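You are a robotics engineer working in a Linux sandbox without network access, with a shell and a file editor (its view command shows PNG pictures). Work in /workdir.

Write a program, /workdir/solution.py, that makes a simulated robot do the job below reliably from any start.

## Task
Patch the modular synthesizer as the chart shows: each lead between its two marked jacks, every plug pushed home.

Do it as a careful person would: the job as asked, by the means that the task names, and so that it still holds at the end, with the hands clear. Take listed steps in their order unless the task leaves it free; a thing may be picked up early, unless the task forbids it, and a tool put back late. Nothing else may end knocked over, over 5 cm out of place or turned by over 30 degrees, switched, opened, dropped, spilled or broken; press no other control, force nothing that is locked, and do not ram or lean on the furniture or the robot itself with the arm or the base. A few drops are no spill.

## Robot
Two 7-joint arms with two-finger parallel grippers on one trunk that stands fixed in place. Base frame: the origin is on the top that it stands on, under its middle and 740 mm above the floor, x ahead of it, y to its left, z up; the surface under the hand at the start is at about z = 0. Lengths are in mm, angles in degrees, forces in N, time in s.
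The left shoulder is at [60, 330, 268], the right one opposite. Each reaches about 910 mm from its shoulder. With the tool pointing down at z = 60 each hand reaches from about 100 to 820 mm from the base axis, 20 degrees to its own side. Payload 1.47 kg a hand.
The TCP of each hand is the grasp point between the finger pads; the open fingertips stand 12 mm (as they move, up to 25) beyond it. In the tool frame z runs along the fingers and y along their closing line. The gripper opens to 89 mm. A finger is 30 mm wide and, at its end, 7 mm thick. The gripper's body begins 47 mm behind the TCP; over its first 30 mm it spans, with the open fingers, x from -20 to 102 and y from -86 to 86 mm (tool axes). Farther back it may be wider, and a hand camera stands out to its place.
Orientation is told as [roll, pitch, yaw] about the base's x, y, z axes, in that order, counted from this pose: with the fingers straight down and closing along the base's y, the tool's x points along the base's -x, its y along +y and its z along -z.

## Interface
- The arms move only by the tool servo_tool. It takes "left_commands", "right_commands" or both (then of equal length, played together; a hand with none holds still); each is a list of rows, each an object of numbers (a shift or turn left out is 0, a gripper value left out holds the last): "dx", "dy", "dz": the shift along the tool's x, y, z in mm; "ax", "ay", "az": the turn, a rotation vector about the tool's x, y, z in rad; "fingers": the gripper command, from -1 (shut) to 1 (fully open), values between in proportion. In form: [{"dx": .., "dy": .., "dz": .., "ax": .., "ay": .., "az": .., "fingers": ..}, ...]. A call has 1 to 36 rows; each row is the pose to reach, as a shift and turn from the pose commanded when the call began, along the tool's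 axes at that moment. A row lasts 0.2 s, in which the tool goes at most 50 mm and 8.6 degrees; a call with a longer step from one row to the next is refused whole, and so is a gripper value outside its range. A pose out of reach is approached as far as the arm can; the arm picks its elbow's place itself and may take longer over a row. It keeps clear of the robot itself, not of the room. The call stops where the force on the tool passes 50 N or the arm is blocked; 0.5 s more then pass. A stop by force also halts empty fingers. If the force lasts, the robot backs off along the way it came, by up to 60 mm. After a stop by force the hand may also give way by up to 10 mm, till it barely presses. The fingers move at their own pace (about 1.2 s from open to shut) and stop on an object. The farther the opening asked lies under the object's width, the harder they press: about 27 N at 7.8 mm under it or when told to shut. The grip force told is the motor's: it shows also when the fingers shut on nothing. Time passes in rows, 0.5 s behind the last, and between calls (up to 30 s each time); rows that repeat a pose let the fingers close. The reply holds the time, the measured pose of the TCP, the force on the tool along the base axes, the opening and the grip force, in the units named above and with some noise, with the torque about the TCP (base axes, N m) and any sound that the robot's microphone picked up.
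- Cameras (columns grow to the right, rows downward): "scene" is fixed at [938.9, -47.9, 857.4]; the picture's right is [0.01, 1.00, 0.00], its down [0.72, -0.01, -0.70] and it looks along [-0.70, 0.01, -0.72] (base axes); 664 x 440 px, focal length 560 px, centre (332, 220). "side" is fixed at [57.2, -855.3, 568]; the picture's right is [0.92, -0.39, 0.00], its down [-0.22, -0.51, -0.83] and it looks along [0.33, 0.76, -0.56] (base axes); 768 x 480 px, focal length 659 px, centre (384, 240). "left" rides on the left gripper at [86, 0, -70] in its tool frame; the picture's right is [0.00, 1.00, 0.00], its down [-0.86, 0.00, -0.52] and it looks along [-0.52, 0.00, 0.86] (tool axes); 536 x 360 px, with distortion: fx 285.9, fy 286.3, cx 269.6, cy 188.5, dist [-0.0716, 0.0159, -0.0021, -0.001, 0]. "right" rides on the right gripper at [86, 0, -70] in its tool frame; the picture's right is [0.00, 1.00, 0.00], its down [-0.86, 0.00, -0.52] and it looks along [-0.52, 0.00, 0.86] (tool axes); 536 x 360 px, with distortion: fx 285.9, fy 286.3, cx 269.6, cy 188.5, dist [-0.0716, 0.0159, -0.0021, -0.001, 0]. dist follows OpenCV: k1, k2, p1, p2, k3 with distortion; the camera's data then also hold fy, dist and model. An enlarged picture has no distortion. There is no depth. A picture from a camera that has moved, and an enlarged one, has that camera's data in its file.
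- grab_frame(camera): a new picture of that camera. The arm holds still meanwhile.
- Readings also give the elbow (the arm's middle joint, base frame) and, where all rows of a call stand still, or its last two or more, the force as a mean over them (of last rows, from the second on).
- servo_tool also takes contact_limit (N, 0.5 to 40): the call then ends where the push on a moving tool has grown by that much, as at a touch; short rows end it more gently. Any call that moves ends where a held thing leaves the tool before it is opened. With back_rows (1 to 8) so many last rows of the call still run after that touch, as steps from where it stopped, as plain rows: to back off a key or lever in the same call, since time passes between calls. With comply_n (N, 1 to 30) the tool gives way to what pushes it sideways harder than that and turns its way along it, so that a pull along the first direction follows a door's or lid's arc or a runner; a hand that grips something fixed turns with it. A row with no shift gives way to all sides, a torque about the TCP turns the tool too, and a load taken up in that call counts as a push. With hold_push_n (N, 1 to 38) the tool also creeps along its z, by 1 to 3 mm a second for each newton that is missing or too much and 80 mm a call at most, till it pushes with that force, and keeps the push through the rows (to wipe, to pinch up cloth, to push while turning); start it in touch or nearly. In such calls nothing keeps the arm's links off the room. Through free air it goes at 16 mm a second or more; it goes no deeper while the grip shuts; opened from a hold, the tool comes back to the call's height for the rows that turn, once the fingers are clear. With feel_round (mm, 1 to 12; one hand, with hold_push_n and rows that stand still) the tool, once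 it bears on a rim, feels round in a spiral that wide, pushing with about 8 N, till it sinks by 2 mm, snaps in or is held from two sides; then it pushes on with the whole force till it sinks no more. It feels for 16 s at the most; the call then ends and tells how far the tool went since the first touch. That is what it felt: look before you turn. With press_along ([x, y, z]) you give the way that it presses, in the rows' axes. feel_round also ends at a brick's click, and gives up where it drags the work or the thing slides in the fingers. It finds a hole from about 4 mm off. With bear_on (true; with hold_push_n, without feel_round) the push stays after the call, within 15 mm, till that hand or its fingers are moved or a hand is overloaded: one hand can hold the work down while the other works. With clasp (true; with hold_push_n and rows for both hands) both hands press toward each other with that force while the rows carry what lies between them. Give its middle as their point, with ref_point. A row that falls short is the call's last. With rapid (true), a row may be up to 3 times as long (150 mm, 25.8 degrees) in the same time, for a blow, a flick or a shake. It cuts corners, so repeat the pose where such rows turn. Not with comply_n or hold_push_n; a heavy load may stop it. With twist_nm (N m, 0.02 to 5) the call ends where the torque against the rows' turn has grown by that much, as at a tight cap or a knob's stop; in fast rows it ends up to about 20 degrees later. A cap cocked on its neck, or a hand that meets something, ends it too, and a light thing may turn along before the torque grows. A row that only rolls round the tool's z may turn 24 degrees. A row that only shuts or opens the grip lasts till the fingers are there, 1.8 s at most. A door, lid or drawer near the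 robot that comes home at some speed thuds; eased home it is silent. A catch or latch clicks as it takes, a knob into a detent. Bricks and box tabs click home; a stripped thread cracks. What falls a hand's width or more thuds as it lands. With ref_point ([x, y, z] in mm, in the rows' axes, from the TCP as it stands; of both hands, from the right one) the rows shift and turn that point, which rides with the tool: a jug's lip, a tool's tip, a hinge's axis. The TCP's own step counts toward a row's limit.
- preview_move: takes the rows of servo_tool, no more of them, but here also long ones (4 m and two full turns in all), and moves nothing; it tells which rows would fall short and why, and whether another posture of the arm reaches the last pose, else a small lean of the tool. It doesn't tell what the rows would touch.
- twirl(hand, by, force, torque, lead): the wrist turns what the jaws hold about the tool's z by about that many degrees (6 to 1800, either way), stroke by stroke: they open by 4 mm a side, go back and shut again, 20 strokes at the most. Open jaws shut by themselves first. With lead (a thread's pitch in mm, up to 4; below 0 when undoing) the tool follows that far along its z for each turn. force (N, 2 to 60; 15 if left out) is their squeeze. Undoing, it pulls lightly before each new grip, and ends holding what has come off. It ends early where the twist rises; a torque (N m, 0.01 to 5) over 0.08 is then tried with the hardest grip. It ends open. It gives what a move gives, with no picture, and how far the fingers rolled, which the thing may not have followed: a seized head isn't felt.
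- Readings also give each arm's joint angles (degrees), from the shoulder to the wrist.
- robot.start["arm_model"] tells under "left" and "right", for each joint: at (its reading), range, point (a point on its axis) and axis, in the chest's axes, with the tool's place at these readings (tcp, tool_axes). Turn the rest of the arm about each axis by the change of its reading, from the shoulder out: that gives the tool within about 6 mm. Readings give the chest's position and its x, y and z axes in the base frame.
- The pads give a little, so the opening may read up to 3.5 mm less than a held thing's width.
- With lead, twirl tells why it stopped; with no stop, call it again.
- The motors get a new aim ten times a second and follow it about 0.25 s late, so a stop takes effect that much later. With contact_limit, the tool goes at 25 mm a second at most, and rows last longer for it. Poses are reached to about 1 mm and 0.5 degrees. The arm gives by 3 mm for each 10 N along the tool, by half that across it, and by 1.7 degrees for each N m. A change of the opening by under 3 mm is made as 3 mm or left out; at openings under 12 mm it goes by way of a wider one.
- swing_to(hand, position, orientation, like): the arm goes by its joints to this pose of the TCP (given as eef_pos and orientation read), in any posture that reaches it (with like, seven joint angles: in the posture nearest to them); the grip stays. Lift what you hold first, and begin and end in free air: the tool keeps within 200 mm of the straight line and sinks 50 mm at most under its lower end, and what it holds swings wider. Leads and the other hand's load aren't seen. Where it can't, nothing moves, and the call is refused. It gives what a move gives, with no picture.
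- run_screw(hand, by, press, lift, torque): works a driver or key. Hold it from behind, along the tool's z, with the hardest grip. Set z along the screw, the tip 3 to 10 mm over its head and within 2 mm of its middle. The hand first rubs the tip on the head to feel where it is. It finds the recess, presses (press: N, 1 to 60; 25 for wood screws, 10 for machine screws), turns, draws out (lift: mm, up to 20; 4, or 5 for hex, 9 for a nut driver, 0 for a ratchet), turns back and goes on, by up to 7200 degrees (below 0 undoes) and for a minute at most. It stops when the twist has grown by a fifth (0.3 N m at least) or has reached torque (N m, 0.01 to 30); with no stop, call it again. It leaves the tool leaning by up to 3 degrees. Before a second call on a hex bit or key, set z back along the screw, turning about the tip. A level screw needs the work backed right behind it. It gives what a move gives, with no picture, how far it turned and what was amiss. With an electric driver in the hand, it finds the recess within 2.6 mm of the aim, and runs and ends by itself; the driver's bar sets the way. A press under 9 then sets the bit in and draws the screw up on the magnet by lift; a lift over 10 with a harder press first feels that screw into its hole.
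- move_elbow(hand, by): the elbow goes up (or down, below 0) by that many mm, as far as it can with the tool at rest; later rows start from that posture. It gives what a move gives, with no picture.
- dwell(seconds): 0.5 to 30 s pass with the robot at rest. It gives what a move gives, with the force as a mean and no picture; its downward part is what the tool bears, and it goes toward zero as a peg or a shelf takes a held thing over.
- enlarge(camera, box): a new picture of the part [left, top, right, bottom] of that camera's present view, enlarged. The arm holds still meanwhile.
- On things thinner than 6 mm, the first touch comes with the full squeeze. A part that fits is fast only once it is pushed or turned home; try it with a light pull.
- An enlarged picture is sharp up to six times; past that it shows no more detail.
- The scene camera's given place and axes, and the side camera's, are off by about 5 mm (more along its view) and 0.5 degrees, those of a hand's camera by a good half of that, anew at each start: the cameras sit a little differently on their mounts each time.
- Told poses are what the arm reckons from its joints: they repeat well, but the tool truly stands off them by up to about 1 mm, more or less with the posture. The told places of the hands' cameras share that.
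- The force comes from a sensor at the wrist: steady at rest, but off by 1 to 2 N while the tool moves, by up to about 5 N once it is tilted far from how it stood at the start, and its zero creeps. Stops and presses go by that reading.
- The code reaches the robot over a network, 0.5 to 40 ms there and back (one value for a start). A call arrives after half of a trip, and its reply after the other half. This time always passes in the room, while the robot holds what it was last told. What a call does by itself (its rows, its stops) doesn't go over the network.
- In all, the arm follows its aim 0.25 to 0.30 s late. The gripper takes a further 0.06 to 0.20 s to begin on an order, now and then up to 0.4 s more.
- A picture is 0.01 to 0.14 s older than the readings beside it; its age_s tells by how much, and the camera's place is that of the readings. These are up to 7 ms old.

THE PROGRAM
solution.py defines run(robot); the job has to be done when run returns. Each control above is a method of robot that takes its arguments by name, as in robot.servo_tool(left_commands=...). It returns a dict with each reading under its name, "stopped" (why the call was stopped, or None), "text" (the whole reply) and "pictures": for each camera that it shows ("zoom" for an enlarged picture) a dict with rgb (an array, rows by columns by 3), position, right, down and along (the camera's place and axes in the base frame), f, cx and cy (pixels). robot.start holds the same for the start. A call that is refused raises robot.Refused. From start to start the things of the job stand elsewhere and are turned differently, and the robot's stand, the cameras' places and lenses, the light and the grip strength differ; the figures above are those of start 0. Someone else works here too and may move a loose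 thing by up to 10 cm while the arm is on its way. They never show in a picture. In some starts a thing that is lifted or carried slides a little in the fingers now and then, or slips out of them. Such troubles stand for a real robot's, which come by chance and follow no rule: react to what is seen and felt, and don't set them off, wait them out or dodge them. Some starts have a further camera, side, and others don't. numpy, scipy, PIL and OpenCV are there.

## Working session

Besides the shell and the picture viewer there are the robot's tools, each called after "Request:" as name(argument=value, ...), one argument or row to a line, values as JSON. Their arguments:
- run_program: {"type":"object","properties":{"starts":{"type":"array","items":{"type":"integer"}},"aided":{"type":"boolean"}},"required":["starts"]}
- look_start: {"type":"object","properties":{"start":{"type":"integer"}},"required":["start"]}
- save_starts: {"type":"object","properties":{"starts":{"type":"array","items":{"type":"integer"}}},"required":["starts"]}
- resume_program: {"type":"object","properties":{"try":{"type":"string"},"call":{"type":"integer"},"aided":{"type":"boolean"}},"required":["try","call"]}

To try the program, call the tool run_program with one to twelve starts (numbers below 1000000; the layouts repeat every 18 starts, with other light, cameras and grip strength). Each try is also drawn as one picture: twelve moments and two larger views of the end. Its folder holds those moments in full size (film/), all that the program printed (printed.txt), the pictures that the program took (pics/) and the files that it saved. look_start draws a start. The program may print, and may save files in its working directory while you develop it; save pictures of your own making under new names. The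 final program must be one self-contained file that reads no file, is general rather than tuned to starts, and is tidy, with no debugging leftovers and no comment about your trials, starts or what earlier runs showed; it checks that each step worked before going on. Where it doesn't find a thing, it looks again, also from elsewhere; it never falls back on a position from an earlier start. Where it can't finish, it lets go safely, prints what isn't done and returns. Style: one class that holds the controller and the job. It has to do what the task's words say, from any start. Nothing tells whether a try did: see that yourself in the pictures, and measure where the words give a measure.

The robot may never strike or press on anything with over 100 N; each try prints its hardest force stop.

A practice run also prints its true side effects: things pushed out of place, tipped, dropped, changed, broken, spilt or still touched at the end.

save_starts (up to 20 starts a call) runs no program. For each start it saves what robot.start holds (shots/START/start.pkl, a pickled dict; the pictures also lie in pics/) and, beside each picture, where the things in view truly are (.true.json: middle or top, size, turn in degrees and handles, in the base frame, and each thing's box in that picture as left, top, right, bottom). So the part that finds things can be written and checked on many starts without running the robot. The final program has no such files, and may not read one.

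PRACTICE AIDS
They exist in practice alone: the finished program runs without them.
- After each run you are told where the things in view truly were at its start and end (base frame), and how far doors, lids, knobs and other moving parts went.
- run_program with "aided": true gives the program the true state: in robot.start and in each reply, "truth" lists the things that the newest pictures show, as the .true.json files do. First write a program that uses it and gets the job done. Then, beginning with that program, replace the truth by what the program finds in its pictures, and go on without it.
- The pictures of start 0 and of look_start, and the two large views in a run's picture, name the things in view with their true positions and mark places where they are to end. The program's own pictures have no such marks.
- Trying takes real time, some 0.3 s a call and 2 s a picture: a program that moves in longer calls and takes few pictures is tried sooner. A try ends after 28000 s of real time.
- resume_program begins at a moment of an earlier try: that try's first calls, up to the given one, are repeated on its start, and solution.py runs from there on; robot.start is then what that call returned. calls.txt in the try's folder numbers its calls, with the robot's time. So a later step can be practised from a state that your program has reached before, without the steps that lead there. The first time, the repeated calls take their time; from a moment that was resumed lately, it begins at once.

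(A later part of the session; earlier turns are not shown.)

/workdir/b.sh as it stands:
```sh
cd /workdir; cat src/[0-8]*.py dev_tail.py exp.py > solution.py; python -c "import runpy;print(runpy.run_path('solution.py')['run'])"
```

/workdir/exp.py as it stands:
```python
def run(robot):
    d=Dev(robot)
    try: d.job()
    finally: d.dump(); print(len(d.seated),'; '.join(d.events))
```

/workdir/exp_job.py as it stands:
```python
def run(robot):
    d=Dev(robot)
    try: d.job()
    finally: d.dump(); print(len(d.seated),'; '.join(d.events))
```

View /workdir/v/z1017.png

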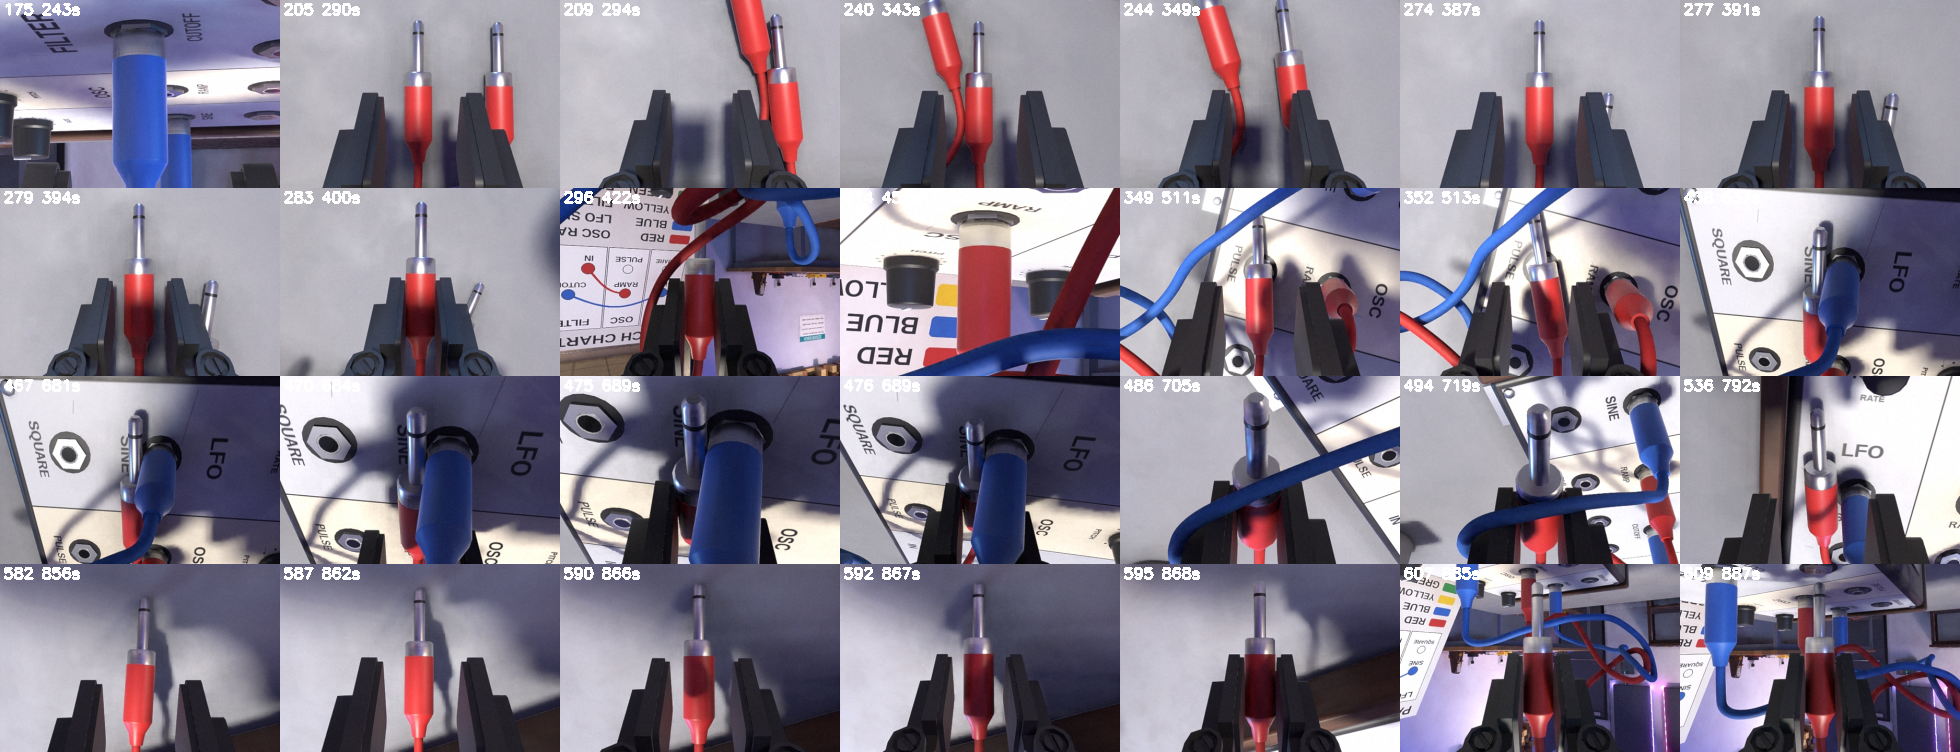

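```bash
cd /workdir; cp solution.py final_028.py; rm -rf src_v6; cp -r src src_v6; cp exp_job.py exp.py; sh b.sh
```

```text
<function run at 0x7f1cd221a660>
```

Request:
run_program(
  starts=[2027,2028,2030,2031,2032,2033,2025,2020,2022,2024,2023,2018],
)

```text
start 2027: the program ran to its end; ended at 1628 s after 1139 calls; force stops 0; side effects: none; picture: runs/029_start2027/film.png
truly, at the start (base frame, mm): red patch lead middle [245.0, 133.0, 28.0]; red patch plug middle [187.0, 249.0, 8.0], turned -117.0 degrees; red patch plug middle [171.0, 205.0, 8.0], turned -110.0 degrees; blue patch lead middle [356.0, 342.0, 4.0]; blue patch plug middle [231.0, 407.0, 8.0], turned -108.0 degrees; blue patch plug middle [216.0, 362.0, 8.0], turned -108.0 degrees; yellow patch lead middle [397.0, -329.0, 4.0]; yellow patch plug middle [256.0, -332.0, 8.0], turned -79.0 degrees; yellow patch plug middle [265.0, -379.0, 8.0], turned -79.0 degrees; green patch lead middle [240.0, -152.0, 4.0]; green patch plug middle [154.0, -98.0, 8.0], turned -57.0 degrees; green patch plug middle [180.0, -138.0, 8.0], turned -57.0 degrees; modular volume knob middle [412.0, -88.0, 62.0], turned to 135.0 degrees (shut 0.0, open 270.0); modular decay knob middle [412.0, -4.0, 62.0], turned to 135.0 degrees (shut 0.0, open 270.0); modular rate knob middle [412.0, 228.0, 62.0], turned to 135.0 degrees (shut 0.0, open 270.0); modular pitch knob middle [412.0, 164.0, 62.0], turned to 135.0 degrees (shut 0.0, open 270.0)
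truly, at the end (base frame, mm): red patch lead middle [323.0, 100.0, 115.0]; red patch plug middle [293.0, 106.0, 60.0], turned -130.0 degrees; red patch plug middle [338.0, 164.0, 60.0], turned -33.0 degrees; blue patch lead middle [372.0, 155.0, 105.0]; blue patch plug middle [338.0, 228.0, 60.0], turned 140.0 degrees; blue patch plug middle [338.0, 80.0, 60.0], turned 34.0 degrees; yellow patch lead middle [254.0, 23.0, 155.0]; yellow patch plug middle [293.0, 54.0, 60.0], turned 127.0 degrees; yellow patch plug middle [293.0, -62.0, 60.0], turned -152.0 degrees; green patch lead middle [285.0, -59.0, 106.0]; green patch plug middle [338.0, -88.0, 60.0], turned -128.0 degrees; green patch plug middle [338.0, -4.0, 60.0], turned -131.0 degrees; modular rate knob middle [412.0, 228.0, 62.0], turned to 135.0 degrees (shut 0.0, open 270.0); drum hoop middle [560.0, -575.0, 15.0], turned 90.0 degrees; modular pitch knob middle [412.0, 164.0, 62.0], turned to 135.0 degrees (shut 0.0, open 270.0)
truly, parts that move: modular volume knob turns from 0 (shut) to 270 (open) degrees: 135 at the start, 135 to 135 on the way, 135 at the end; modular decay knob turns from 0 (shut) to 270 (open) degrees: 135 at the start, 135 to 135 on the way, 135 at the end; modular rate knob turns from 0 (shut) to 270 (open) degrees: 135 at the start, 135 to 135 on the way, 135 at the end; modular pitch knob turns from 0 (shut) to 270 (open) degrees: 135 at the start, 135 to 135 on the way, 135 at the end; modular tone knob turns from 0 (shut) to 270 (open) degrees: 135 at the start, 135 to 135 on the way, 135 at the end
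8 blocked AMP IN 32@500; blocked AMP IN 32@541; blocked AMP IN 32@581; blocked AMP IN 32@621; lost w26@630; lay yellow 0@630; enter failed AMP IN@677; carry failed@690; lay yellow 0@690; enter failed AMP IN@754; carry failed@773; lay yellow 0@773; carry failed@783; wriggle@792; wriggle@802; take failed y(293 -63 31) az266 el-89 s1.00 beh 0 w None@849; lay yellow -43@921

start 2028: the program ran to its end; ended at 1075 s after 730 calls; force stops 0; side effects: none; picture: runs/029_start2028/film.png
truly, at the start (base frame, mm): red patch lead middle [360.0, 239.0, 4.0]; red patch plug middle [220.0, 221.0, 8.0], turned -73.0 degrees; red patch plug middle [234.0, 175.0, 8.0], turned -73.0 degrees; blue patch lead middle [486.0, 275.0, 5.0]; blue patch plug middle [367.0, 351.0, 8.0], turned -113.0 degrees; blue patch plug middle [349.0, 306.0, 8.0], turned -113.0 degrees; yellow patch lead middle [391.0, -530.0, 4.0]; yellow patch plug middle [257.0, -485.0, 8.0], turned -99.0 degrees; yellow patch plug middle [250.0, -532.0, 8.0], turned -99.0 degrees; green patch lead middle [426.0, -398.0, 4.0]; green patch plug middle [288.0, -363.0, 8.0], turned -94.0 degrees; green patch plug middle [285.0, -411.0, 8.0], turned -94.0 degrees; modular volume knob middle [412.0, -238.0, 62.0], turned to 135.0 degrees (shut 0.0, open 270.0); modular decay knob middle [412.0, -154.0, 62.0], turned to 135.0 degrees (shut 0.0, open 270.0); modular rate knob middle [412.0, 78.0, 62.0], turned to 135.0 degrees (shut 0.0, open 270.0); modular pitch knob middle [412.0, 14.0, 62.0], turned to 135.0 degrees (shut 0.0, open 270.0)
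truly, at the end (base frame, mm): red patch lead middle [311.0, -5.0, 192.0]; red patch plug middle [338.0, 14.0, 60.0], turned 65.0 degrees; red patch plug middle [293.0, -44.0, 60.0], turned 71.0 degrees; blue patch lead middle [311.0, -11.0, 110.0]; blue patch plug middle [338.0, -70.0, 60.0], turned -146.0 degrees; blue patch plug middle [338.0, 78.0, 60.0], turned -5.0 degrees; yellow patch lead middle [257.0, -165.0, 181.0]; yellow patch plug middle [293.0, -96.0, 60.0], turned -161.0 degrees; yellow patch plug middle [293.0, -212.0, 60.0], turned -162.0 degrees; green patch lead middle [280.0, -167.0, 98.0]; green patch plug middle [338.0, -154.0, 60.0], turned -138.0 degrees; green patch plug middle [338.0, -238.0, 60.0], turned 161.0 degrees; modular volume knob middle [412.0, -238.0, 62.0], turned to 135.0 degrees (shut 0.0, open 270.0)
truly, parts that move: modular volume knob turns from 0 (shut) to 270 (open) degrees: 135 at the start, 135 to 135 on the way, 135 at the end; modular decay knob turns from 0 (shut) to 270 (open) degrees: 135 at the start, 135 to 135 on the way, 135 at the end; modular rate knob turns from 0 (shut) to 270 (open) degrees: 135 at the start, 135 to 135 on the way, 135 at the end; modular pitch knob turns from 0 (shut) to 270 (open) degrees: 135 at the start, 135 to 135 on the way, 135 at the end; modular tone knob turns from 0 (shut) to 270 (open) degrees: 135 at the start, 135 to 135 on the way, 135 at the end
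8 lay red -43@256; lay green 0@449

start 2030: the program ran to its end; ended at 1548 s after 1006 calls; force stops 0; side effects: none; picture: runs/029_start2030/film.png
truly, at the start (base frame, mm): red patch lead middle [224.0, 217.0, 4.0]; red patch plug middle [82.0, 213.0, 8.0], turned -79.0 degrees; red patch plug middle [92.0, 166.0, 8.0], turned -79.0 degrees; blue patch lead middle [354.0, 289.0, 4.0]; blue patch plug middle [213.0, 282.0, 8.0], turned -77.0 degrees; blue patch plug middle [224.0, 235.0, 8.0], turned -76.0 degrees; yellow patch lead middle [287.0, -433.0, 4.0]; yellow patch plug middle [148.0, -422.0, 8.0], turned -85.0 degrees; yellow patch plug middle [148.0, -461.0, 8.0], turned -88.0 degrees; green patch lead middle [354.0, -337.0, 4.0]; green patch plug middle [211.0, -303.0, 8.0], turned -97.0 degrees; green patch plug middle [221.0, -342.0, 8.0], turned -101.0 degrees; modular pitch knob middle [362.0, 64.0, 62.0], turned to 135.0 degrees (shut 0.0, open 270.0); modular rate knob middle [362.0, 128.0, 62.0], turned to 135.0 degrees (shut 0.0, open 270.0); modular volume knob middle [362.0, -188.0, 62.0], turned to 135.0 degrees (shut 0.0, open 270.0); modular tone knob middle [362.0, -20.0, 62.0], turned to 135.0 degrees (shut 0.0, open 270.0)
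truly, at the end (base frame, mm): red patch lead middle [244.0, 71.0, 180.0]; red patch plug middle [288.0, 64.0, 60.0], turned 64.0 degrees; red patch plug middle [243.0, 6.0, 60.0], turned 80.0 degrees; blue patch lead middle [240.0, 37.0, 104.0]; blue patch plug middle [288.0, 128.0, 60.0], turned -56.0 degrees; blue patch plug middle [288.0, -20.0, 60.0], turned -142.0 degrees; yellow patch lead middle [203.0, -117.0, 183.0]; yellow patch plug middle [243.0, -46.0, 62.0], turned -122.0 degrees; yellow patch plug middle [243.0, -162.0, 60.0], turned -151.0 degrees; green patch lead middle [251.0, -93.0, 100.0]; green patch plug middle [288.0, -104.0, 60.0], turned -21.0 degrees; green patch plug middle [288.0, -188.0, 60.0], turned -160.0 degrees; modular volume knob middle [362.0, -188.0, 62.0], turned to 135.0 degrees (shut 0.0, open 270.0)
truly, parts that move: modular pitch knob turns from 0 (shut) to 270 (open) degrees: 135 at the start, 135 to 135 on the way, 135 at the end; modular rate knob turns from 0 (shut) to 270 (open) degrees: 135 at the start, 135 to 135 on the way, 135 at the end; modular volume knob turns from 0 (shut) to 270 (open) degrees: 135 at the start, 135 to 135 on the way, 135 at the end; modular tone knob turns from 0 (shut) to 270 (open) degrees: 135 at the start, 135 to 135 on the way, 135 at the end; modular decay knob turns from 0 (shut) to 270 (open) degrees: 135 at the start, 135 to 135 on the way, 135 at the end
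8 e2; lay green -43@414; STOP servo_tool stopped in row 3 (right hand): the held thing left the tool; the commanded pose is now the measured one@416; lost w0@428; carry failed@429; lay green -43@472; e4; lay yellow -33@657; lay yellow 0@704; take failed y(318 -394 7) az320 el-1 s1.00 beh 0 w None@743; lay yellow -41@771; lay yellow -41@811; lay yellow -43@851; wriggle@933; wriggle@944; wriggle@955

start 2031: the program ran to its end; ended at 970 s after 681 calls; force stops 0; side effects: none; picture: runs/029_start2031/film.png
truly, at the start (base frame, mm): red patch lead middle [349.0, 267.0, 5.0]; red patch plug middle [212.0, 298.0, 8.0], turned -95.0 degrees; red patch plug middle [207.0, 250.0, 8.0], turned -95.0 degrees; blue patch lead middle [405.0, 319.0, 4.0]; blue patch plug middle [284.0, 391.0, 8.0], turned -111.0 degrees; blue patch plug middle [267.0, 347.0, 8.0], turned -111.0 degrees; yellow patch lead middle [273.0, -461.0, 4.0]; yellow patch plug middle [174.0, -360.0, 8.0], turned -126.0 degrees; yellow patch plug middle [146.0, -399.0, 8.0], turned -126.0 degrees; green patch lead middle [328.0, -233.0, 4.0]; green patch plug middle [184.0, -222.0, 8.0], turned -74.0 degrees; green patch plug middle [197.0, -268.0, 8.0], turned -74.0 degrees; modular rate knob middle [412.0, 178.0, 62.0], turned to 135.0 degrees (shut 0.0, open 270.0); modular pitch knob middle [412.0, 114.0, 62.0], turned to 135.0 degrees (shut 0.0, open 270.0); modular volume knob middle [412.0, -138.0, 62.0], turned to 135.0 degrees (shut 0.0, open 270.0); modular tone knob middle [412.0, 30.0, 62.0], turned to 135.0 degrees (shut 0.0, open 270.0)
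truly, at the end (base frame, mm): red patch lead middle [372.0, 54.0, 118.0]; red patch plug middle [338.0, 114.0, 60.0], turned -54.0 degrees; red patch plug middle [293.0, 56.0, 60.0], turned 76.0 degrees; blue patch lead middle [352.0, 109.0, 127.0]; blue patch plug middle [338.0, 178.0, 60.0], turned 93.0 degrees; blue patch plug middle [338.0, 30.0, 60.0], turned 37.0 degrees; yellow patch lead middle [322.0, -84.0, 121.0]; yellow patch plug middle [293.0, 4.0, 60.0], turned 108.0 degrees; yellow patch plug middle [293.0, -112.0, 60.0], turned -138.0 degrees; green patch lead middle [337.0, -56.0, 95.0]; green patch plug middle [338.0, -138.0, 60.0], turned -122.0 degrees; green patch plug middle [338.0, -54.0, 60.0], turned 119.0 degrees; modular rate knob middle [412.0, 178.0, 62.0], turned to 135.0 degrees (shut 0.0, open 270.0)
truly, parts that move: modular rate knob turns from 0 (shut) to 270 (open) degrees: 135 at the start, 135 to 135 on the way, 135 at the end; modular pitch knob turns from 0 (shut) to 270 (open) degrees: 135 at the start, 135 to 135 on the way, 135 at the end; modular volume knob turns from 0 (shut) to 270 (open) degrees: 135 at the start, 135 to 135 on the way, 135 at the end; modular tone knob turns from 0 (shut) to 270 (open) degrees: 135 at the start, 135 to 135 on the way, 135 at the end; modular decay knob turns from 0 (shut) to 270 (open) degrees: 135 at the start, 135 to 135 on the way, 135 at the end
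8 lay red -43@126; e2; e2; e4

start 2032: the program ran to its end; ended at 975 s after 673 calls; force stops 0; side effects: none; picture: runs/029_start2032/film.png
truly, at the start (base frame, mm): red patch lead middle [385.0, 401.0, 4.0]; red patch plug middle [245.0, 421.0, 8.0], turned -88.0 degrees; red patch plug middle [246.0, 373.0, 8.0], turned -88.0 degrees; blue patch lead middle [415.0, 522.0, 4.0]; blue patch plug middle [278.0, 559.0, 8.0], turned -95.0 degrees; blue patch plug middle [274.0, 511.0, 8.0], turned -95.0 degrees; yellow patch lead middle [394.0, -361.0, 4.0]; yellow patch plug middle [275.0, -286.0, 8.0], turned -112.0 degrees; yellow patch plug middle [257.0, -330.0, 8.0], turned -112.0 degrees; green patch lead middle [395.0, -143.0, 4.0]; green patch plug middle [253.0, -148.0, 8.0], turned -74.0 degrees; green patch plug middle [266.0, -194.0, 8.0], turned -74.0 degrees; modular rate knob middle [412.0, 278.0, 62.0], turned to 135.0 degrees (shut 0.0, open 270.0); modular pitch knob middle [412.0, 214.0, 62.0], turned to 135.0 degrees (shut 0.0, open 270.0); modular volume knob middle [412.0, -38.0, 62.0], turned to 135.0 degrees (shut 0.0, open 270.0); modular tone knob middle [412.0, 130.0, 62.0], turned to 135.0 degrees (shut 0.0, open 270.0)
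truly, at the end (base frame, mm): red patch lead middle [329.0, 202.0, 106.0]; red patch plug middle [338.0, 214.0, 60.0], turned 103.0 degrees; red patch plug middle [293.0, 156.0, 60.0], turned 174.0 degrees; blue patch lead middle [284.0, 210.0, 120.0]; blue patch plug middle [338.0, 278.0, 60.0], turned 8.0 degrees; blue patch plug middle [338.0, 130.0, 60.0], turned 174.0 degrees; yellow patch lead middle [355.0, 33.0, 149.0]; yellow patch plug middle [293.0, -12.0, 60.0], turned -135.0 degrees; yellow patch plug middle [293.0, 104.0, 60.0], turned -58.0 degrees; green patch lead middle [402.0, 4.0, 161.0]; green patch plug middle [338.0, 46.0, 60.0], turned -14.0 degrees; green patch plug middle [338.0, -38.0, 60.0], turned -149.0 degrees; modular rate knob middle [412.0, 278.0, 62.0], turned to 135.0 degrees (shut 0.0, open 270.0); modular pitch knob middle [412.0, 214.0, 62.0], turned to 135.0 degrees (shut 0.0, open 270.0); drum hoop middle [560.0, -525.0, 15.0], turned 90.0 degrees
truly, parts that move: modular rate knob turns from 0 (shut) to 270 (open) degrees: 135 at the start, 135 to 135 on the way, 135 at the end; modular pitch knob turns from 0 (shut) to 270 (open) degrees: 135 at the start, 135 to 135 on the way, 135 at the end; modular volume knob turns from 0 (shut) to 270 (open) degrees: 135 at the start, 135 to 135 on the way, 135 at the end; modular tone knob turns from 0 (shut) to 270 (open) degrees: 135 at the start, 135 to 135 on the way, 135 at the end; modular decay knob turns from 0 (shut) to 270 (open) degrees: 135 at the start, 135 to 135 on the way, 135 at the end
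8 lay green -43@404

start 2033: the program ran to its end; ended at 978 s after 700 calls; force stops 0; side effects: none; picture: runs/029_start2033/film.png
truly, at the start (base frame, mm): red patch lead middle [370.0, 266.0, 4.0]; red patch plug middle [238.0, 311.0, 8.0], turned -102.0 degrees; red patch plug middle [228.0, 264.0, 8.0], turned -102.0 degrees; blue patch lead middle [481.0, 388.0, 4.0]; blue patch plug middle [340.0, 388.0, 8.0], turned -80.0 degrees; blue patch plug middle [348.0, 341.0, 8.0], turned -80.0 degrees; yellow patch lead middle [368.0, -320.0, 4.0]; yellow patch plug middle [232.0, -359.0, 8.0], turned -64.0 degrees; yellow patch plug middle [254.0, -403.0, 8.0], turned -64.0 degrees; green patch lead middle [254.0, -227.0, 4.0]; green patch plug middle [181.0, -135.0, 8.0], turned -82.0 degrees; green patch plug middle [187.0, -182.0, 8.0], turned -82.0 degrees; modular volume knob middle [412.0, -138.0, 62.0], turned to 135.0 degrees (shut 0.0, open 270.0); modular decay knob middle [412.0, -54.0, 62.0], turned to 135.0 degrees (shut 0.0, open 270.0); modular rate knob middle [412.0, 178.0, 62.0], turned to 135.0 degrees (shut 0.0, open 270.0); modular pitch knob middle [412.0, 114.0, 62.0], turned to 135.0 degrees (shut 0.0, open 270.0)
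truly, at the end (base frame, mm): red patch lead middle [328.0, 122.0, 102.0]; red patch plug middle [338.0, 114.0, 60.0], turned 79.0 degrees; red patch plug middle [293.0, 56.0, 60.0], turned 128.0 degrees; blue patch lead middle [371.0, 114.0, 97.0]; blue patch plug middle [338.0, 30.0, 60.0], turned -53.0 degrees; blue patch plug middle [338.0, 178.0, 60.0], turned -10.0 degrees; yellow patch lead middle [313.0, -45.0, 106.0]; yellow patch plug middle [293.0, -112.0, 60.0], turned 54.0 degrees; yellow patch plug middle [293.0, 4.0, 60.0], turned -66.0 degrees; green patch lead middle [280.0, -112.0, 80.0]; green patch plug middle [338.0, -138.0, 60.0], turned -123.0 degrees; green patch plug middle [338.0, -54.0, 60.0], turned -118.0 degrees; modular rate knob middle [412.0, 178.0, 62.0], turned to 135.0 degrees (shut 0.0, open 270.0)
truly, parts that move: modular volume knob turns from 0 (shut) to 270 (open) degrees: 135 at the start, 135 to 135 on the way, 135 at the end; modular decay knob turns from 0 (shut) to 270 (open) degrees: 135 at the start, 135 to 135 on the way, 135 at the end; modular rate knob turns from 0 (shut) to 270 (open) degrees: 135 at the start, 135 to 135 on the way, 135 at the end; modular pitch knob turns from 0 (shut) to 270 (open) degrees: 135 at the start, 135 to 135 on the way, 135 at the end; modular tone knob turns from 0 (shut) to 270 (open) degrees: 135 at the start, 135 to 135 on the way, 135 at the end
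8 wriggle@515; lay yellow 0@565

start 2025: the program ran to its end; ended at 1659 s after 1112 calls; force stops 0; side effects: none; picture: runs/029_start2025/film.png
truly, at the start (base frame, mm): red patch lead middle [253.0, 160.0, 77.0]; red patch plug middle [177.0, 201.0, 8.0], turned -96.0 degrees; red patch plug middle [172.0, 153.0, 8.0], turned -96.0 degrees; blue patch lead middle [454.0, 342.0, 4.0]; blue patch plug middle [337.0, 421.0, 8.0], turned -114.0 degrees; blue patch plug middle [317.0, 377.0, 8.0], turned -114.0 degrees; yellow patch lead middle [308.0, -326.0, 3.0]; yellow patch plug middle [167.0, -347.0, 8.0], turned -52.0 degrees; yellow patch plug middle [197.0, -385.0, 8.0], turned -52.0 degrees; green patch lead middle [425.0, -255.0, 4.0]; green patch plug middle [284.0, -257.0, 8.0], turned -79.0 degrees; green patch plug middle [293.0, -304.0, 8.0], turned -79.0 degrees; modular rate knob middle [412.0, 178.0, 62.0], turned to 135.0 degrees (shut 0.0, open 270.0); modular pitch knob middle [412.0, 114.0, 62.0], turned to 135.0 degrees (shut 0.0, open 270.0); modular volume knob middle [412.0, -138.0, 62.0], turned to 135.0 degrees (shut 0.0, open 270.0); modular decay knob middle [412.0, -54.0, 62.0], turned to 135.0 degrees (shut 0.0, open 270.0)
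truly, at the end (base frame, mm): red patch lead middle [295.0, 89.0, 90.0]; red patch plug middle [338.0, 114.0, 60.0], turned -45.0 degrees; red patch plug middle [293.0, 56.0, 60.0], turned 21.0 degrees; blue patch lead middle [295.0, 104.0, 89.0]; blue patch plug middle [338.0, 178.0, 60.0], turned 7.0 degrees; blue patch plug middle [338.0, 30.0, 60.0], turned 175.0 degrees; yellow patch lead middle [275.0, -47.0, 192.0]; yellow patch plug middle [293.0, 4.0, 60.0], turned 26.0 degrees; yellow patch plug middle [293.0, -112.0, 60.0], turned 29.0 degrees; green patch lead middle [335.0, -90.0, 89.0]; green patch plug middle [338.0, -54.0, 60.0], turned 178.0 degrees; green patch plug middle [338.0, -138.0, 60.0], turned 39.0 degrees; modular rate knob middle [412.0, 178.0, 62.0], turned to 135.0 degrees (shut 0.0, open 270.0)
truly, parts that move: modular rate knob turns from 0 (shut) to 270 (open) degrees: 135 at the start, 135 to 135 on the way, 135 at the end; modular pitch knob turns from 0 (shut) to 270 (open) degrees: 135 at the start, 135 to 135 on the way, 135 at the end; modular volume knob turns from 0 (shut) to 270 (open) degrees: 135 at the start, 135 to 135 on the way, 135 at the end; modular decay knob turns from 0 (shut) to 270 (open) degrees: 135 at the start, 135 to 135 on the way, 135 at the end; modular tone knob turns from 0 (shut) to 270 (open) degrees: 135 at the start, 135 to 135 on the way, 135 at the end
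8 take failed r(137 158 7) az174 el1 s1.00 beh 0 w None@186; lay yellow 59.0@439; carry failed@462; wriggle@474; lay green 43.0@580; lay green 0@686; blocked ENV OUT 32@760; blocked ENV OUT 32@798; blocked ENV OUT 32@830; unseated {'AMP IN'}@912; lay yellow 0@962

start 2020: the program ran to its end; ended at 922 s after 637 calls; force stops 0; side effects: none; picture: runs/029_start2020/film.png
truly, at the start (base frame, mm): red patch lead middle [211.0, 149.0, 65.0]; red patch plug middle [112.0, 203.0, 8.0], turned -102.0 degrees; red patch plug middle [103.0, 156.0, 8.0], turned -102.0 degrees; blue patch lead middle [383.0, 289.0, 4.0]; blue patch plug middle [285.0, 391.0, 8.0], turned -126.0 degrees; blue patch plug middle [257.0, 353.0, 8.0], turned -126.0 degrees; yellow patch lead middle [460.0, -285.0, 4.0]; yellow patch plug middle [329.0, -339.0, 8.0], turned -58.0 degrees; yellow patch plug middle [355.0, -379.0, 8.0], turned -58.0 degrees; green patch lead middle [220.0, -262.0, 19.0]; green patch plug middle [134.0, -192.0, 8.0], turned -76.0 degrees; green patch plug middle [146.0, -242.0, 8.0], turned -76.0 degrees; modular rate knob middle [362.0, 178.0, 62.0], turned to 135.0 degrees (shut 0.0, open 270.0); modular pitch knob middle [362.0, 114.0, 62.0], turned to 135.0 degrees (shut 0.0, open 270.0); modular tone knob middle [362.0, 30.0, 62.0], turned to 135.0 degrees (shut 0.0, open 270.0); modular volume knob middle [362.0, -138.0, 62.0], turned to 135.0 degrees (shut 0.0, open 270.0)
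truly, at the end (base frame, mm): red patch lead middle [237.0, 137.0, 167.0]; red patch plug middle [243.0, 56.0, 60.0], turned -96.0 degrees; red patch plug middle [288.0, 114.0, 60.0], turned 63.0 degrees; blue patch lead middle [245.0, 103.0, 89.0]; blue patch plug middle [288.0, 178.0, 60.0], turned 42.0 degrees; blue patch plug middle [288.0, 30.0, 60.0], turned 157.0 degrees; yellow patch lead middle [259.0, -100.0, 102.0]; yellow patch plug middle [243.0, 4.0, 60.0], turned 116.0 degrees; yellow patch plug middle [243.0, -112.0, 60.0], turned -163.0 degrees; green patch lead middle [321.0, -92.0, 148.0]; green patch plug middle [288.0, -138.0, 60.0], turned -123.0 degrees; green patch plug middle [288.0, -54.0, 60.0], turned -22.0 degrees; modular rate knob middle [362.0, 178.0, 62.0], turned to 135.0 degrees (shut 0.0, open 270.0); drum hoop middle [510.0, -625.0, 15.0], turned 90.0 degrees
truly, parts that move: modular rate knob turns from 0 (shut) to 270 (open) degrees: 135 at the start, 135 to 135 on the way, 135 at the end; modular pitch knob turns from 0 (shut) to 270 (open) degrees: 135 at the start, 135 to 135 on the way, 135 at the end; modular tone knob turns from 0 (shut) to 270 (open) degrees: 135 at the start, 135 to 135 on the way, 135 at the end; modular volume knob turns from 0 (shut) to 270 (open) degrees: 135 at the start, 135 to 135 on the way, 135 at the end; modular decay knob turns from 0 (shut) to 270 (open) degrees: 135 at the start, 135 to 135 on the way, 135 at the end
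8 take failed g(141 -253 1) az197 el-24 s1.00 beh 0 w None@401

start 2022: the program ran to its end; ended at 1232 s after 810 calls; force stops 1, the hardest at 59 N; side effects: none; picture: runs/029_start2022/film.png
truly, at the start (base frame, mm): red patch lead middle [282.0, 280.0, 4.0]; red patch plug middle [142.0, 262.0, 8.0], turned -73.0 degrees; red patch plug middle [156.0, 216.0, 8.0], turned -73.0 degrees; blue patch lead middle [455.0, 428.0, 4.0]; blue patch plug middle [324.0, 375.0, 8.0], turned -58.0 degrees; blue patch plug middle [350.0, 334.0, 8.0], turned -58.0 degrees; yellow patch lead middle [445.0, -360.0, 4.0]; yellow patch plug middle [312.0, -408.0, 8.0], turned -60.0 degrees; yellow patch plug middle [336.0, -449.0, 8.0], turned -60.0 degrees; green patch lead middle [195.0, -133.0, 25.0]; green patch plug middle [121.0, -219.0, 8.0], turned -57.0 degrees; green patch plug middle [147.0, -259.0, 8.0], turned -57.0 degrees; modular rate knob middle [362.0, 128.0, 62.0], turned to 135.0 degrees (shut 0.0, open 270.0); modular pitch knob middle [362.0, 64.0, 62.0], turned to 135.0 degrees (shut 0.0, open 270.0); modular volume knob middle [362.0, -188.0, 62.0], turned to 135.0 degrees (shut 0.0, open 270.0); modular decay knob middle [362.0, -104.0, 62.0], turned to 135.0 degrees (shut 0.0, open 270.0)
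truly, at the end (base frame, mm): red patch lead middle [279.0, 92.0, 92.0]; red patch plug middle [288.0, 64.0, 60.0], turned -19.0 degrees; red patch plug middle [243.0, 6.0, 60.0], turned 91.0 degrees; blue patch lead middle [248.0, 41.0, 94.0]; blue patch plug middle [288.0, -20.0, 60.0], turned 69.0 degrees; blue patch plug middle [288.0, 128.0, 60.0], turned -12.0 degrees; yellow patch lead middle [254.0, -140.0, 121.0]; yellow patch plug middle [243.0, -46.0, 60.0], turned 60.0 degrees; yellow patch plug middle [243.0, -162.0, 60.0], turned -149.0 degrees; green patch lead middle [247.0, -179.0, 98.0]; green patch plug middle [288.0, -188.0, 60.0], turned -121.0 degrees; green patch plug middle [288.0, -104.0, 60.0], turned -10.0 degrees; modular volume knob middle [362.0, -188.0, 62.0], turned to 135.0 degrees (shut 0.0, open 270.0)
truly, parts that move: modular rate knob turns from 0 (shut) to 270 (open) degrees: 135 at the start, 135 to 135 on the way, 135 at the end; modular pitch knob turns from 0 (shut) to 270 (open) degrees: 135 at the start, 135 to 135 on the way, 135 at the end; modular volume knob turns from 0 (shut) to 270 (open) degrees: 135 at the start, 135 to 135 on the way, 135 at the end; modular decay knob turns from 0 (shut) to 270 (open) degrees: 135 at the start, 135 to 135 on the way, 135 at the end; modular tone knob turns from 0 (shut) to 270 (open) degrees: 135 at the start, 135 to 135 on the way, 135 at the end
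8 take failed r(229 189 24) az178 el-2 s0.69 beh 123.0 w 16.5@247; approach failed r(283 116 -20) az247 el-29 s1.00@285; lay red 123.0@321; lay red -43@366; STOP swing_to stopped (left hand): the force on the tool passed its limit at 59 N (the readings are from after the stop); the commande@461; wriggle@461

start 2024: the program ran to its end; ended at 919 s after 651 calls; force stops 0; side effects: none; picture: runs/029_start2024/film.png
truly, at the start (base frame, mm): red patch lead middle [416.0, 378.0, 4.0]; red patch plug middle [276.0, 363.0, 8.0], turned -74.0 degrees; red patch plug middle [289.0, 317.0, 8.0], turned -74.0 degrees; blue patch lead middle [476.0, 516.0, 4.0]; blue patch plug middle [340.0, 480.0, 8.0], turned -66.0 degrees; blue patch plug middle [360.0, 436.0, 8.0], turned -66.0 degrees; yellow patch lead middle [307.0, -276.0, 4.0]; yellow patch plug middle [172.0, -234.0, 8.0], turned -97.0 degrees; yellow patch plug middle [166.0, -282.0, 8.0], turned -97.0 degrees; green patch lead middle [466.0, -293.0, 4.0]; green patch plug middle [342.0, -224.0, 8.0], turned -109.0 degrees; green patch plug middle [326.0, -269.0, 8.0], turned -109.0 degrees; modular rate knob middle [412.0, 228.0, 62.0], turned to 135.0 degrees (shut 0.0, open 270.0); modular pitch knob middle [412.0, 164.0, 62.0], turned to 135.0 degrees (shut 0.0, open 270.0); modular volume knob middle [412.0, -88.0, 62.0], turned to 135.0 degrees (shut 0.0, open 270.0); modular tone knob middle [412.0, 80.0, 62.0], turned to 135.0 degrees (shut 0.0, open 270.0)
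truly, at the end (base frame, mm): red patch lead middle [253.0, 151.0, 154.0]; red patch plug middle [338.0, 164.0, 60.0], turned 3.0 degrees; red patch plug middle [293.0, 106.0, 60.0], turned 129.0 degrees; blue patch lead middle [308.0, 179.0, 96.0]; blue patch plug middle [338.0, 80.0, 60.0], turned -51.0 degrees; blue patch plug middle [338.0, 228.0, 60.0], turned -8.0 degrees; yellow patch lead middle [340.0, -8.0, 165.0]; yellow patch plug middle [293.0, -62.0, 60.0], turned -134.0 degrees; yellow patch plug middle [293.0, 54.0, 60.0], turned -44.0 degrees; green patch lead middle [374.0, -46.0, 190.0]; green patch plug middle [338.0, -4.0, 60.0], turned -57.0 degrees; green patch plug middle [338.0, -88.0, 60.0], turned -160.0 degrees; modular rate knob middle [412.0, 228.0, 62.0], turned to 135.0 degrees (shut 0.0, open 270.0); drum hoop middle [560.0, -575.0, 15.0], turned 90.0 degrees; modular pitch knob middle [412.0, 164.0, 62.0], turned to 135.0 degrees (shut 0.0, open 270.0)
truly, parts that move: modular rate knob turns from 0 (shut) to 270 (open) degrees: 135 at the start, 135 to 135 on the way, 135 at the end; modular pitch knob turns from 0 (shut) to 270 (open) degrees: 135 at the start, 135 to 135 on the way, 135 at the end; modular volume knob turns from 0 (shut) to 270 (open) degrees: 135 at the start, 135 to 135 on the way, 135 at the end; modular tone knob turns from 0 (shut) to 270 (open) degrees: 135 at the start, 135 to 135 on the way, 135 at the end; modular decay knob turns from 0 (shut) to 270 (open) degrees: 135 at the start, 135 to 135 on the way, 135 at the end
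8 lay red -43@259

start 2023: the program ran to its end; ended at 2163 s after 1474 calls; force stops 0; side effects: none; picture: runs/029_start2023/film.png
truly, at the start (base frame, mm): red patch lead middle [353.0, 279.0, 4.0]; red patch plug middle [213.0, 257.0, 8.0], turned -71.0 degrees; red patch plug middle [229.0, 212.0, 8.0], turned -71.0 degrees; blue patch lead middle [413.0, 410.0, 4.0]; blue patch plug middle [283.0, 354.0, 8.0], turned -57.0 degrees; blue patch plug middle [310.0, 314.0, 8.0], turned -57.0 degrees; yellow patch lead middle [314.0, -332.0, 7.0]; yellow patch plug middle [173.0, -331.0, 8.0], turned -76.0 degrees; yellow patch plug middle [185.0, -378.0, 8.0], turned -76.0 degrees; green patch lead middle [446.0, -367.0, 4.0]; green patch plug middle [317.0, -308.0, 8.0], turned -105.0 degrees; green patch plug middle [305.0, -354.0, 8.0], turned -105.0 degrees; modular pitch knob middle [412.0, 64.0, 62.0], turned to 135.0 degrees (shut 0.0, open 270.0); modular volume knob middle [412.0, -188.0, 62.0], turned to 135.0 degrees (shut 0.0, open 270.0); modular rate knob middle [412.0, 128.0, 62.0], turned to 135.0 degrees (shut 0.0, open 270.0); modular tone knob middle [412.0, -20.0, 62.0], turned to 135.0 degrees (shut 0.0, open 270.0)
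truly, at the end (base frame, mm): red patch lead middle [346.0, 19.0, 181.0]; red patch plug middle [338.0, 64.0, 60.0], turned -31.0 degrees; red patch plug middle [293.0, 6.0, 60.0], turned 72.0 degrees; blue patch lead middle [338.0, 34.0, 100.0]; blue patch plug middle [338.0, -20.0, 60.0], turned -88.0 degrees; blue patch plug middle [338.0, 128.0, 60.0], turned -10.0 degrees; yellow patch lead middle [323.0, -101.0, 106.0]; yellow patch plug middle [293.0, -46.0, 60.0], turned 57.0 degrees; yellow patch plug middle [293.0, -162.0, 60.0], turned -111.0 degrees; green patch lead middle [325.0, -152.0, 92.0]; green patch plug middle [338.0, -104.0, 60.0], turned 0.0 degrees; green patch plug middle [338.0, -188.0, 60.0], turned 126.0 degrees; modular volume knob middle [412.0, -188.0, 62.0], turned to 135.0 degrees (shut 0.0, open 270.0)
truly, parts that move: modular pitch knob turns from 0 (shut) to 270 (open) degrees: 135 at the start, 135 to 135 on the way, 135 at the end; modular volume knob turns from 0 (shut) to 270 (open) degrees: 135 at the start, 135 to 135 on the way, 135 at the end; modular rate knob turns from 0 (shut) to 270 (open) degrees: 135 at the start, 135 to 135 on the way, 135 at the end; modular tone knob turns from 0 (shut) to 270 (open) degrees: 135 at the start, 135 to 135 on the way, 135 at the end; modular decay knob turns from 0 (shut) to 270 (open) degrees: 135 at the start, 135 to 135 on the way, 135 at the end
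8 blocked FILTER CUTOFF 32@142; lay red -43@288; blocked AMP IN 32@437; approach failed y(122 -329 2) az223 el-9 s1.00@518; take failed y(122 -329 2) az223 el-12 s1.00 beh 0 w None@558; approach failed y(122 -329 2) az224 el-9 s1.00@596; take failed y(122 -329 2) az224 el-11 s1.00 beh 0 w None@636; approach failed y(122 -329 2) az224 el-9 s1.00@818; take failed g(273 -269 8) az183 el-9 s0.86 beh 123.0 w None@856; lay green 123.0@895; blocked ENV OUT 32@975; blocked ENV OUT 32@1016; blocked ENV OUT 32@1049; slip ENV OUT 32@1090; blocked ENV OUT 32@1100; lay green 0@1114; approach failed y(122 -329 2) az224 el-9 s1.00@1258; blocked FILTER OUT 32@1344; unseen@1374; blocked FILTER OUT 32@1386

start 2018: the program ran to its end; ended at 1529 s after 983 calls; force stops 0; side effects: none; picture: runs/029_start2018/film.png
truly, at the start (base frame, mm): red patch lead middle [472.0, 256.0, 4.0]; red patch plug middle [332.0, 272.0, 8.0], turned -87.0 degrees; red patch plug middle [335.0, 224.0, 8.0], turned -87.0 degrees; blue patch lead middle [327.0, 300.0, 4.0]; blue patch plug middle [196.0, 317.0, 8.0], turned -101.0 degrees; blue patch plug middle [187.0, 270.0, 8.0], turned -101.0 degrees; yellow patch lead middle [307.0, -380.0, 4.0]; yellow patch plug middle [164.0, -385.0, 8.0], turned -73.0 degrees; yellow patch plug middle [179.0, -431.0, 8.0], turned -73.0 degrees; green patch lead middle [492.0, -332.0, 4.0]; green patch plug middle [357.0, -290.0, 8.0], turned -97.0 degrees; green patch plug middle [351.0, -338.0, 8.0], turned -97.0 degrees; modular volume knob middle [412.0, -188.0, 62.0], turned to 135.0 degrees (shut 0.0, open 270.0); modular decay knob middle [412.0, -104.0, 62.0], turned to 135.0 degrees (shut 0.0, open 270.0); modular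 rate knob middle [412.0, 128.0, 62.0], turned to 135.0 degrees (shut 0.0, open 270.0); modular pitch knob middle [412.0, 64.0, 62.0], turned to 135.0 degrees (shut 0.0, open 270.0)
truly, at the end (base frame, mm): red patch lead middle [324.0, -18.0, 89.0]; red patch plug middle [338.0, 64.0, 60.0], turned -32.0 degrees; red patch plug middle [293.0, 6.0, 60.0], turned 167.0 degrees; blue patch lead middle [335.0, 36.0, 102.0]; blue patch plug middle [338.0, -20.0, 60.0], turned -23.0 degrees; blue patch plug middle [338.0, 128.0, 60.0], turned -71.0 degrees; yellow patch lead middle [266.0, -101.0, 188.0]; yellow patch plug middle [293.0, -46.0, 60.0], turned -128.0 degrees; yellow patch plug middle [293.0, -162.0, 61.0], turned -142.0 degrees; green patch lead middle [366.0, -149.0, 194.0]; green patch plug middle [338.0, -104.0, 60.0], turned -60.0 degrees; green patch plug middle [338.0, -188.0, 60.0], turned -136.0 degrees; modular volume knob middle [412.0, -188.0, 62.0], turned to 135.0 degrees (shut 0.0, open 270.0)
truly, parts that move: modular volume knob turns from 0 (shut) to 270 (open) degrees: 135 at the start, 135 to 135 on the way, 135 at the end; modular decay knob turns from 0 (shut) to 270 (open) degrees: 135 at the start, 135 to 135 on the way, 135 at the end; modular rate knob turns from 0 (shut) to 270 (open) degrees: 135 at the start, 135 to 135 on the way, 135 at the end; modular pitch knob turns from 0 (shut) to 270 (open) degrees: 135 at the start, 135 to 135 on the way, 135 at the end; modular tone knob turns from 0 (shut) to 270 (open) degrees: 135 at the start, 135 to 135 on the way, 135 at the end
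8 lay green -43@395; approach failed y(166 -428 8) az267 el0 s0.95@579; take failed y(165 -428 8) az266 el-0 s1.00 beh -41 w 0.0@609; lay yellow -33@634; lay yellow 0@674; wriggle@759; wriggle@770; wriggle@781; wriggle@791; wriggle@802; wriggle@813; wriggle@824; wriggle@835; wriggle@846; wriggle@877; wriggle@889; wriggle@900; wriggle@911
```

```bash
cd /workdir; cp final_028.py solution.py; md5sum solution.py
```

```text
68e9655e607ac9306e9343dd6f90a583  solution.py
```

```bash
cd /workdir; tail -32 runs/029_start2030/trace.txt | cut -c1-230; echo ------; grep -n "SEAT\|CHECK\|BOTTOM" runs/029_start2018/trace.txt | tail -10 | cut -c1-230; sed -n '/c74[0-9]/,/c78[0-9]/p' runs/029_start2018/trace.txt | cut -c1-200 | head -24
```

```text
[c851 1291s p166]  measure True [-12.7   0.   21.5] slant -90.0 s0.87 w 6.4 F (-1 -1 0)
[c851 1291s p166] !! lay yellow -43
[c855 1296s p166]  measure True [-12.7   0.   21.5] slant -90.0 s0.87 w 6.4 F (-1 -1 -0)
[c855 1296s p166] CARRY 0 (-4 -10 -0 156 0 35 -110) snag 0
[c857 1301s p166]   touch shift let_go (389 -355 31) (-1 -1 0)
[c878 1336s p172] SURVEY right y(399 -352 8) az325 el0 s0.95
[c879 1336s p172] PLAN y(399 -352 8) az325 el0 s0.95 -> FILTER OUT slant 62 behind 0 side [0. 0. 1.] J(51 -44 -46 173 -78 50 104) cost -9.6 nos 0 3s
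[c890 1359s p173]  inspect y(400 -354 7) az325 el-1 s0.78
[c893 1363s p174]  inspect y(400 -354 7) az325 el-1 s0.80
[c895 1365s p175]  inspect y(400 -354 7) az325 el-1 s0.78
[c898 1369s p176]  measure True [44.3  0.3 49.2] slant 61.7 s0.74 w 15.4 F (-1 -1 0)
[c909 1392s p177]  measure True [45.2  0.5 48.8] slant 61.8 s0.82 w 15.7 F (-1 -1 -0)
[c909 1392s p177] CARRY 192 (106 -25 -11 168 -80 68 -40) snag 0
[c912 1397s p177] ENTER FILTER OUT True tries 1 side 192 (-0 -0 0 0) cost 1.5
[c921 1404s p177] SLIDE 33.0  snap 9.5/0 11.9/3 15.1/4 18.4/4 20.3/9 23.2/11 25.7/12 27.3/21 29.0/22 ['heard: snap'] 29.8/26
[c921 1404s p177] BOTTOM 29.8/26
[c928 1412s p179] SEAT True ['FILTER OUT 1.5', 'FILTER OUT nan']
[c932 1421s p179]   touch leg travel (206 -161 244) (1 2 -6)
[c933 1422s p179]   travel failed (340 -468 383) (-36 -14 -10 109 24 110 -131) at (203 -158 245) (114 -41 -1 166 -51 102 -52)
[c933 1422s p179] !! wriggle
[c938 1432s p179]   touch shift wriggle (180 -146 239) (1 -0 -3)
[c940 1434s p179]   touch shift wriggle (195 -149 243) (1 -0 -3)
[c943 1440s p179]   touch leg travel (192 -172 230) (0 1 -3)
[c944 1442s p179]   travel failed (340 -468 383) (-162 -70 49 97 49 160 164) at (194 -149 229) (128 -36 -13 164 -53 105 -156)
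[c944 1442s p179] !! wriggle
[c949 1448s p179]   touch shift wriggle (156 -135 230) (0 -1 -2)
[c951 1451s p179]   touch shift wriggle (171 -137 239) (1 -1 -4)
[c954 1456s p179]   touch leg travel (178 -154 232) (1 0 -3)
[c955 1457s p179]   travel failed (390 -468 383) (-33 -7 -8 102 27 108 -128) at (168 -137 224) (130 -29 -10 161 -49 103 -162)
[c955 1457s p179] !! wriggle
[c977 1494s p184] CHECK left ['OSC RAMP 0.1', 'FILTER IN nan', 'LFO SINE 0.3', 'FILTER CUTOFF -0.1', 'FILTER IN -0.3']
[c1001 1534s p191] CHECK right ['FILTER OUT nan', 'AMP IN -0.1', 'ENV OUT 0.1', 'AMP LEVEL 0.1', 'FILTER OUT 1.3']
------
92:[c482 683s p96] BOTTOM 29.0/19 30.0/20 30.0/25 30.1/27
93:[c487 690s p97] SEAT True ['ENV OUT nan']
104:[c551 785s p107] BOTTOM 29.5/11 29.6/16 29.7/22 29.7/25
105:[c556 791s p108] SEAT True ['AMP IN 0.1']
145:[c750 1110s p151] BOTTOM 29.2/10 29.3/12 29.3/18 29.3/20 29.3/24
146:[c755 1116s p152] SEAT True ['FILTER OUT -0.1']
192:[c870 1317s p158] CHECK left ['OSC RAMP 0.3', 'FILTER IN 0.1', 'LFO SINE 0.1', 'FILTER CUTOFF nan']
213:[c941 1453s p163] CHECK right ['FILTER OUT nan', 'AMP IN 0.5', 'ENV OUT -0.3', 'AMP LEVEL -0.3', 'FILTER OUT -0.7']
214:[c970 1502s p170] CHECK left ['OSC RAMP 0.3', 'FILTER IN 0.1', 'LFO SINE 0.3', 'FILTER CUTOFF nan']
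215:[c981 1523s p174] CHECK right ['FILTER OUT 0.1', 'AMP IN 0.5', 'ENV OUT -0.3', 'AMP LEVEL -0.3']
[c746 1106s p151] SLIDE 33.0  snap 8.6/-2 11.4/2 14.7/1 17.5/2 19.4/8 22.6/7 26.4/7 ['heard: snap'] 29.2/10
[c750 1110s p151] BOTTOM 29.2/10 29.3/12 29.3/18 29.3/20 29.3/24
[c755 1116s p152] SEAT True ['FILTER OUT -0.1']
[c758 1127s p152]   touch leg travel (268 -242 166) (2 1 -0)
[c759 1130s p152]   travel failed (340 -468 383) (-36 -14 -10 109 24 110 -131) at (266 -166 158) (81 -33 -0 170 -58 72 -36)
[c759 1130s p152] !! wriggle
[c764 1140s p152]   touch shift wriggle (262 -149 153) (4 1 -3)
[c765 1141s p152]   touch shift wriggle (271 -151 148) (-0 1 1)
[c766 1143s p152]   touch shift wriggle (272 -151 162) (4 1 -5)
[c769 1148s p152]   touch leg travel (270 -163 158) (5 2 -3)
[c770 1149s p152]   travel failed (340 -468 383) (-162 -70 49 97 49 160 164) at (270 -152 149) (89 -27 -8 167 -62 73 -160)
[c770 1149s p152] !! wriggle
[c775 1154s p152]   touch shift wriggle (258 -131 149) (4 -0 -3)
[c777 1157s p152]   touch shift wriggle (271 -135 162) (4 -0 -5)
[c780 1161s p152]   touch leg travel (264 -144 155) (5 1 -3)
```

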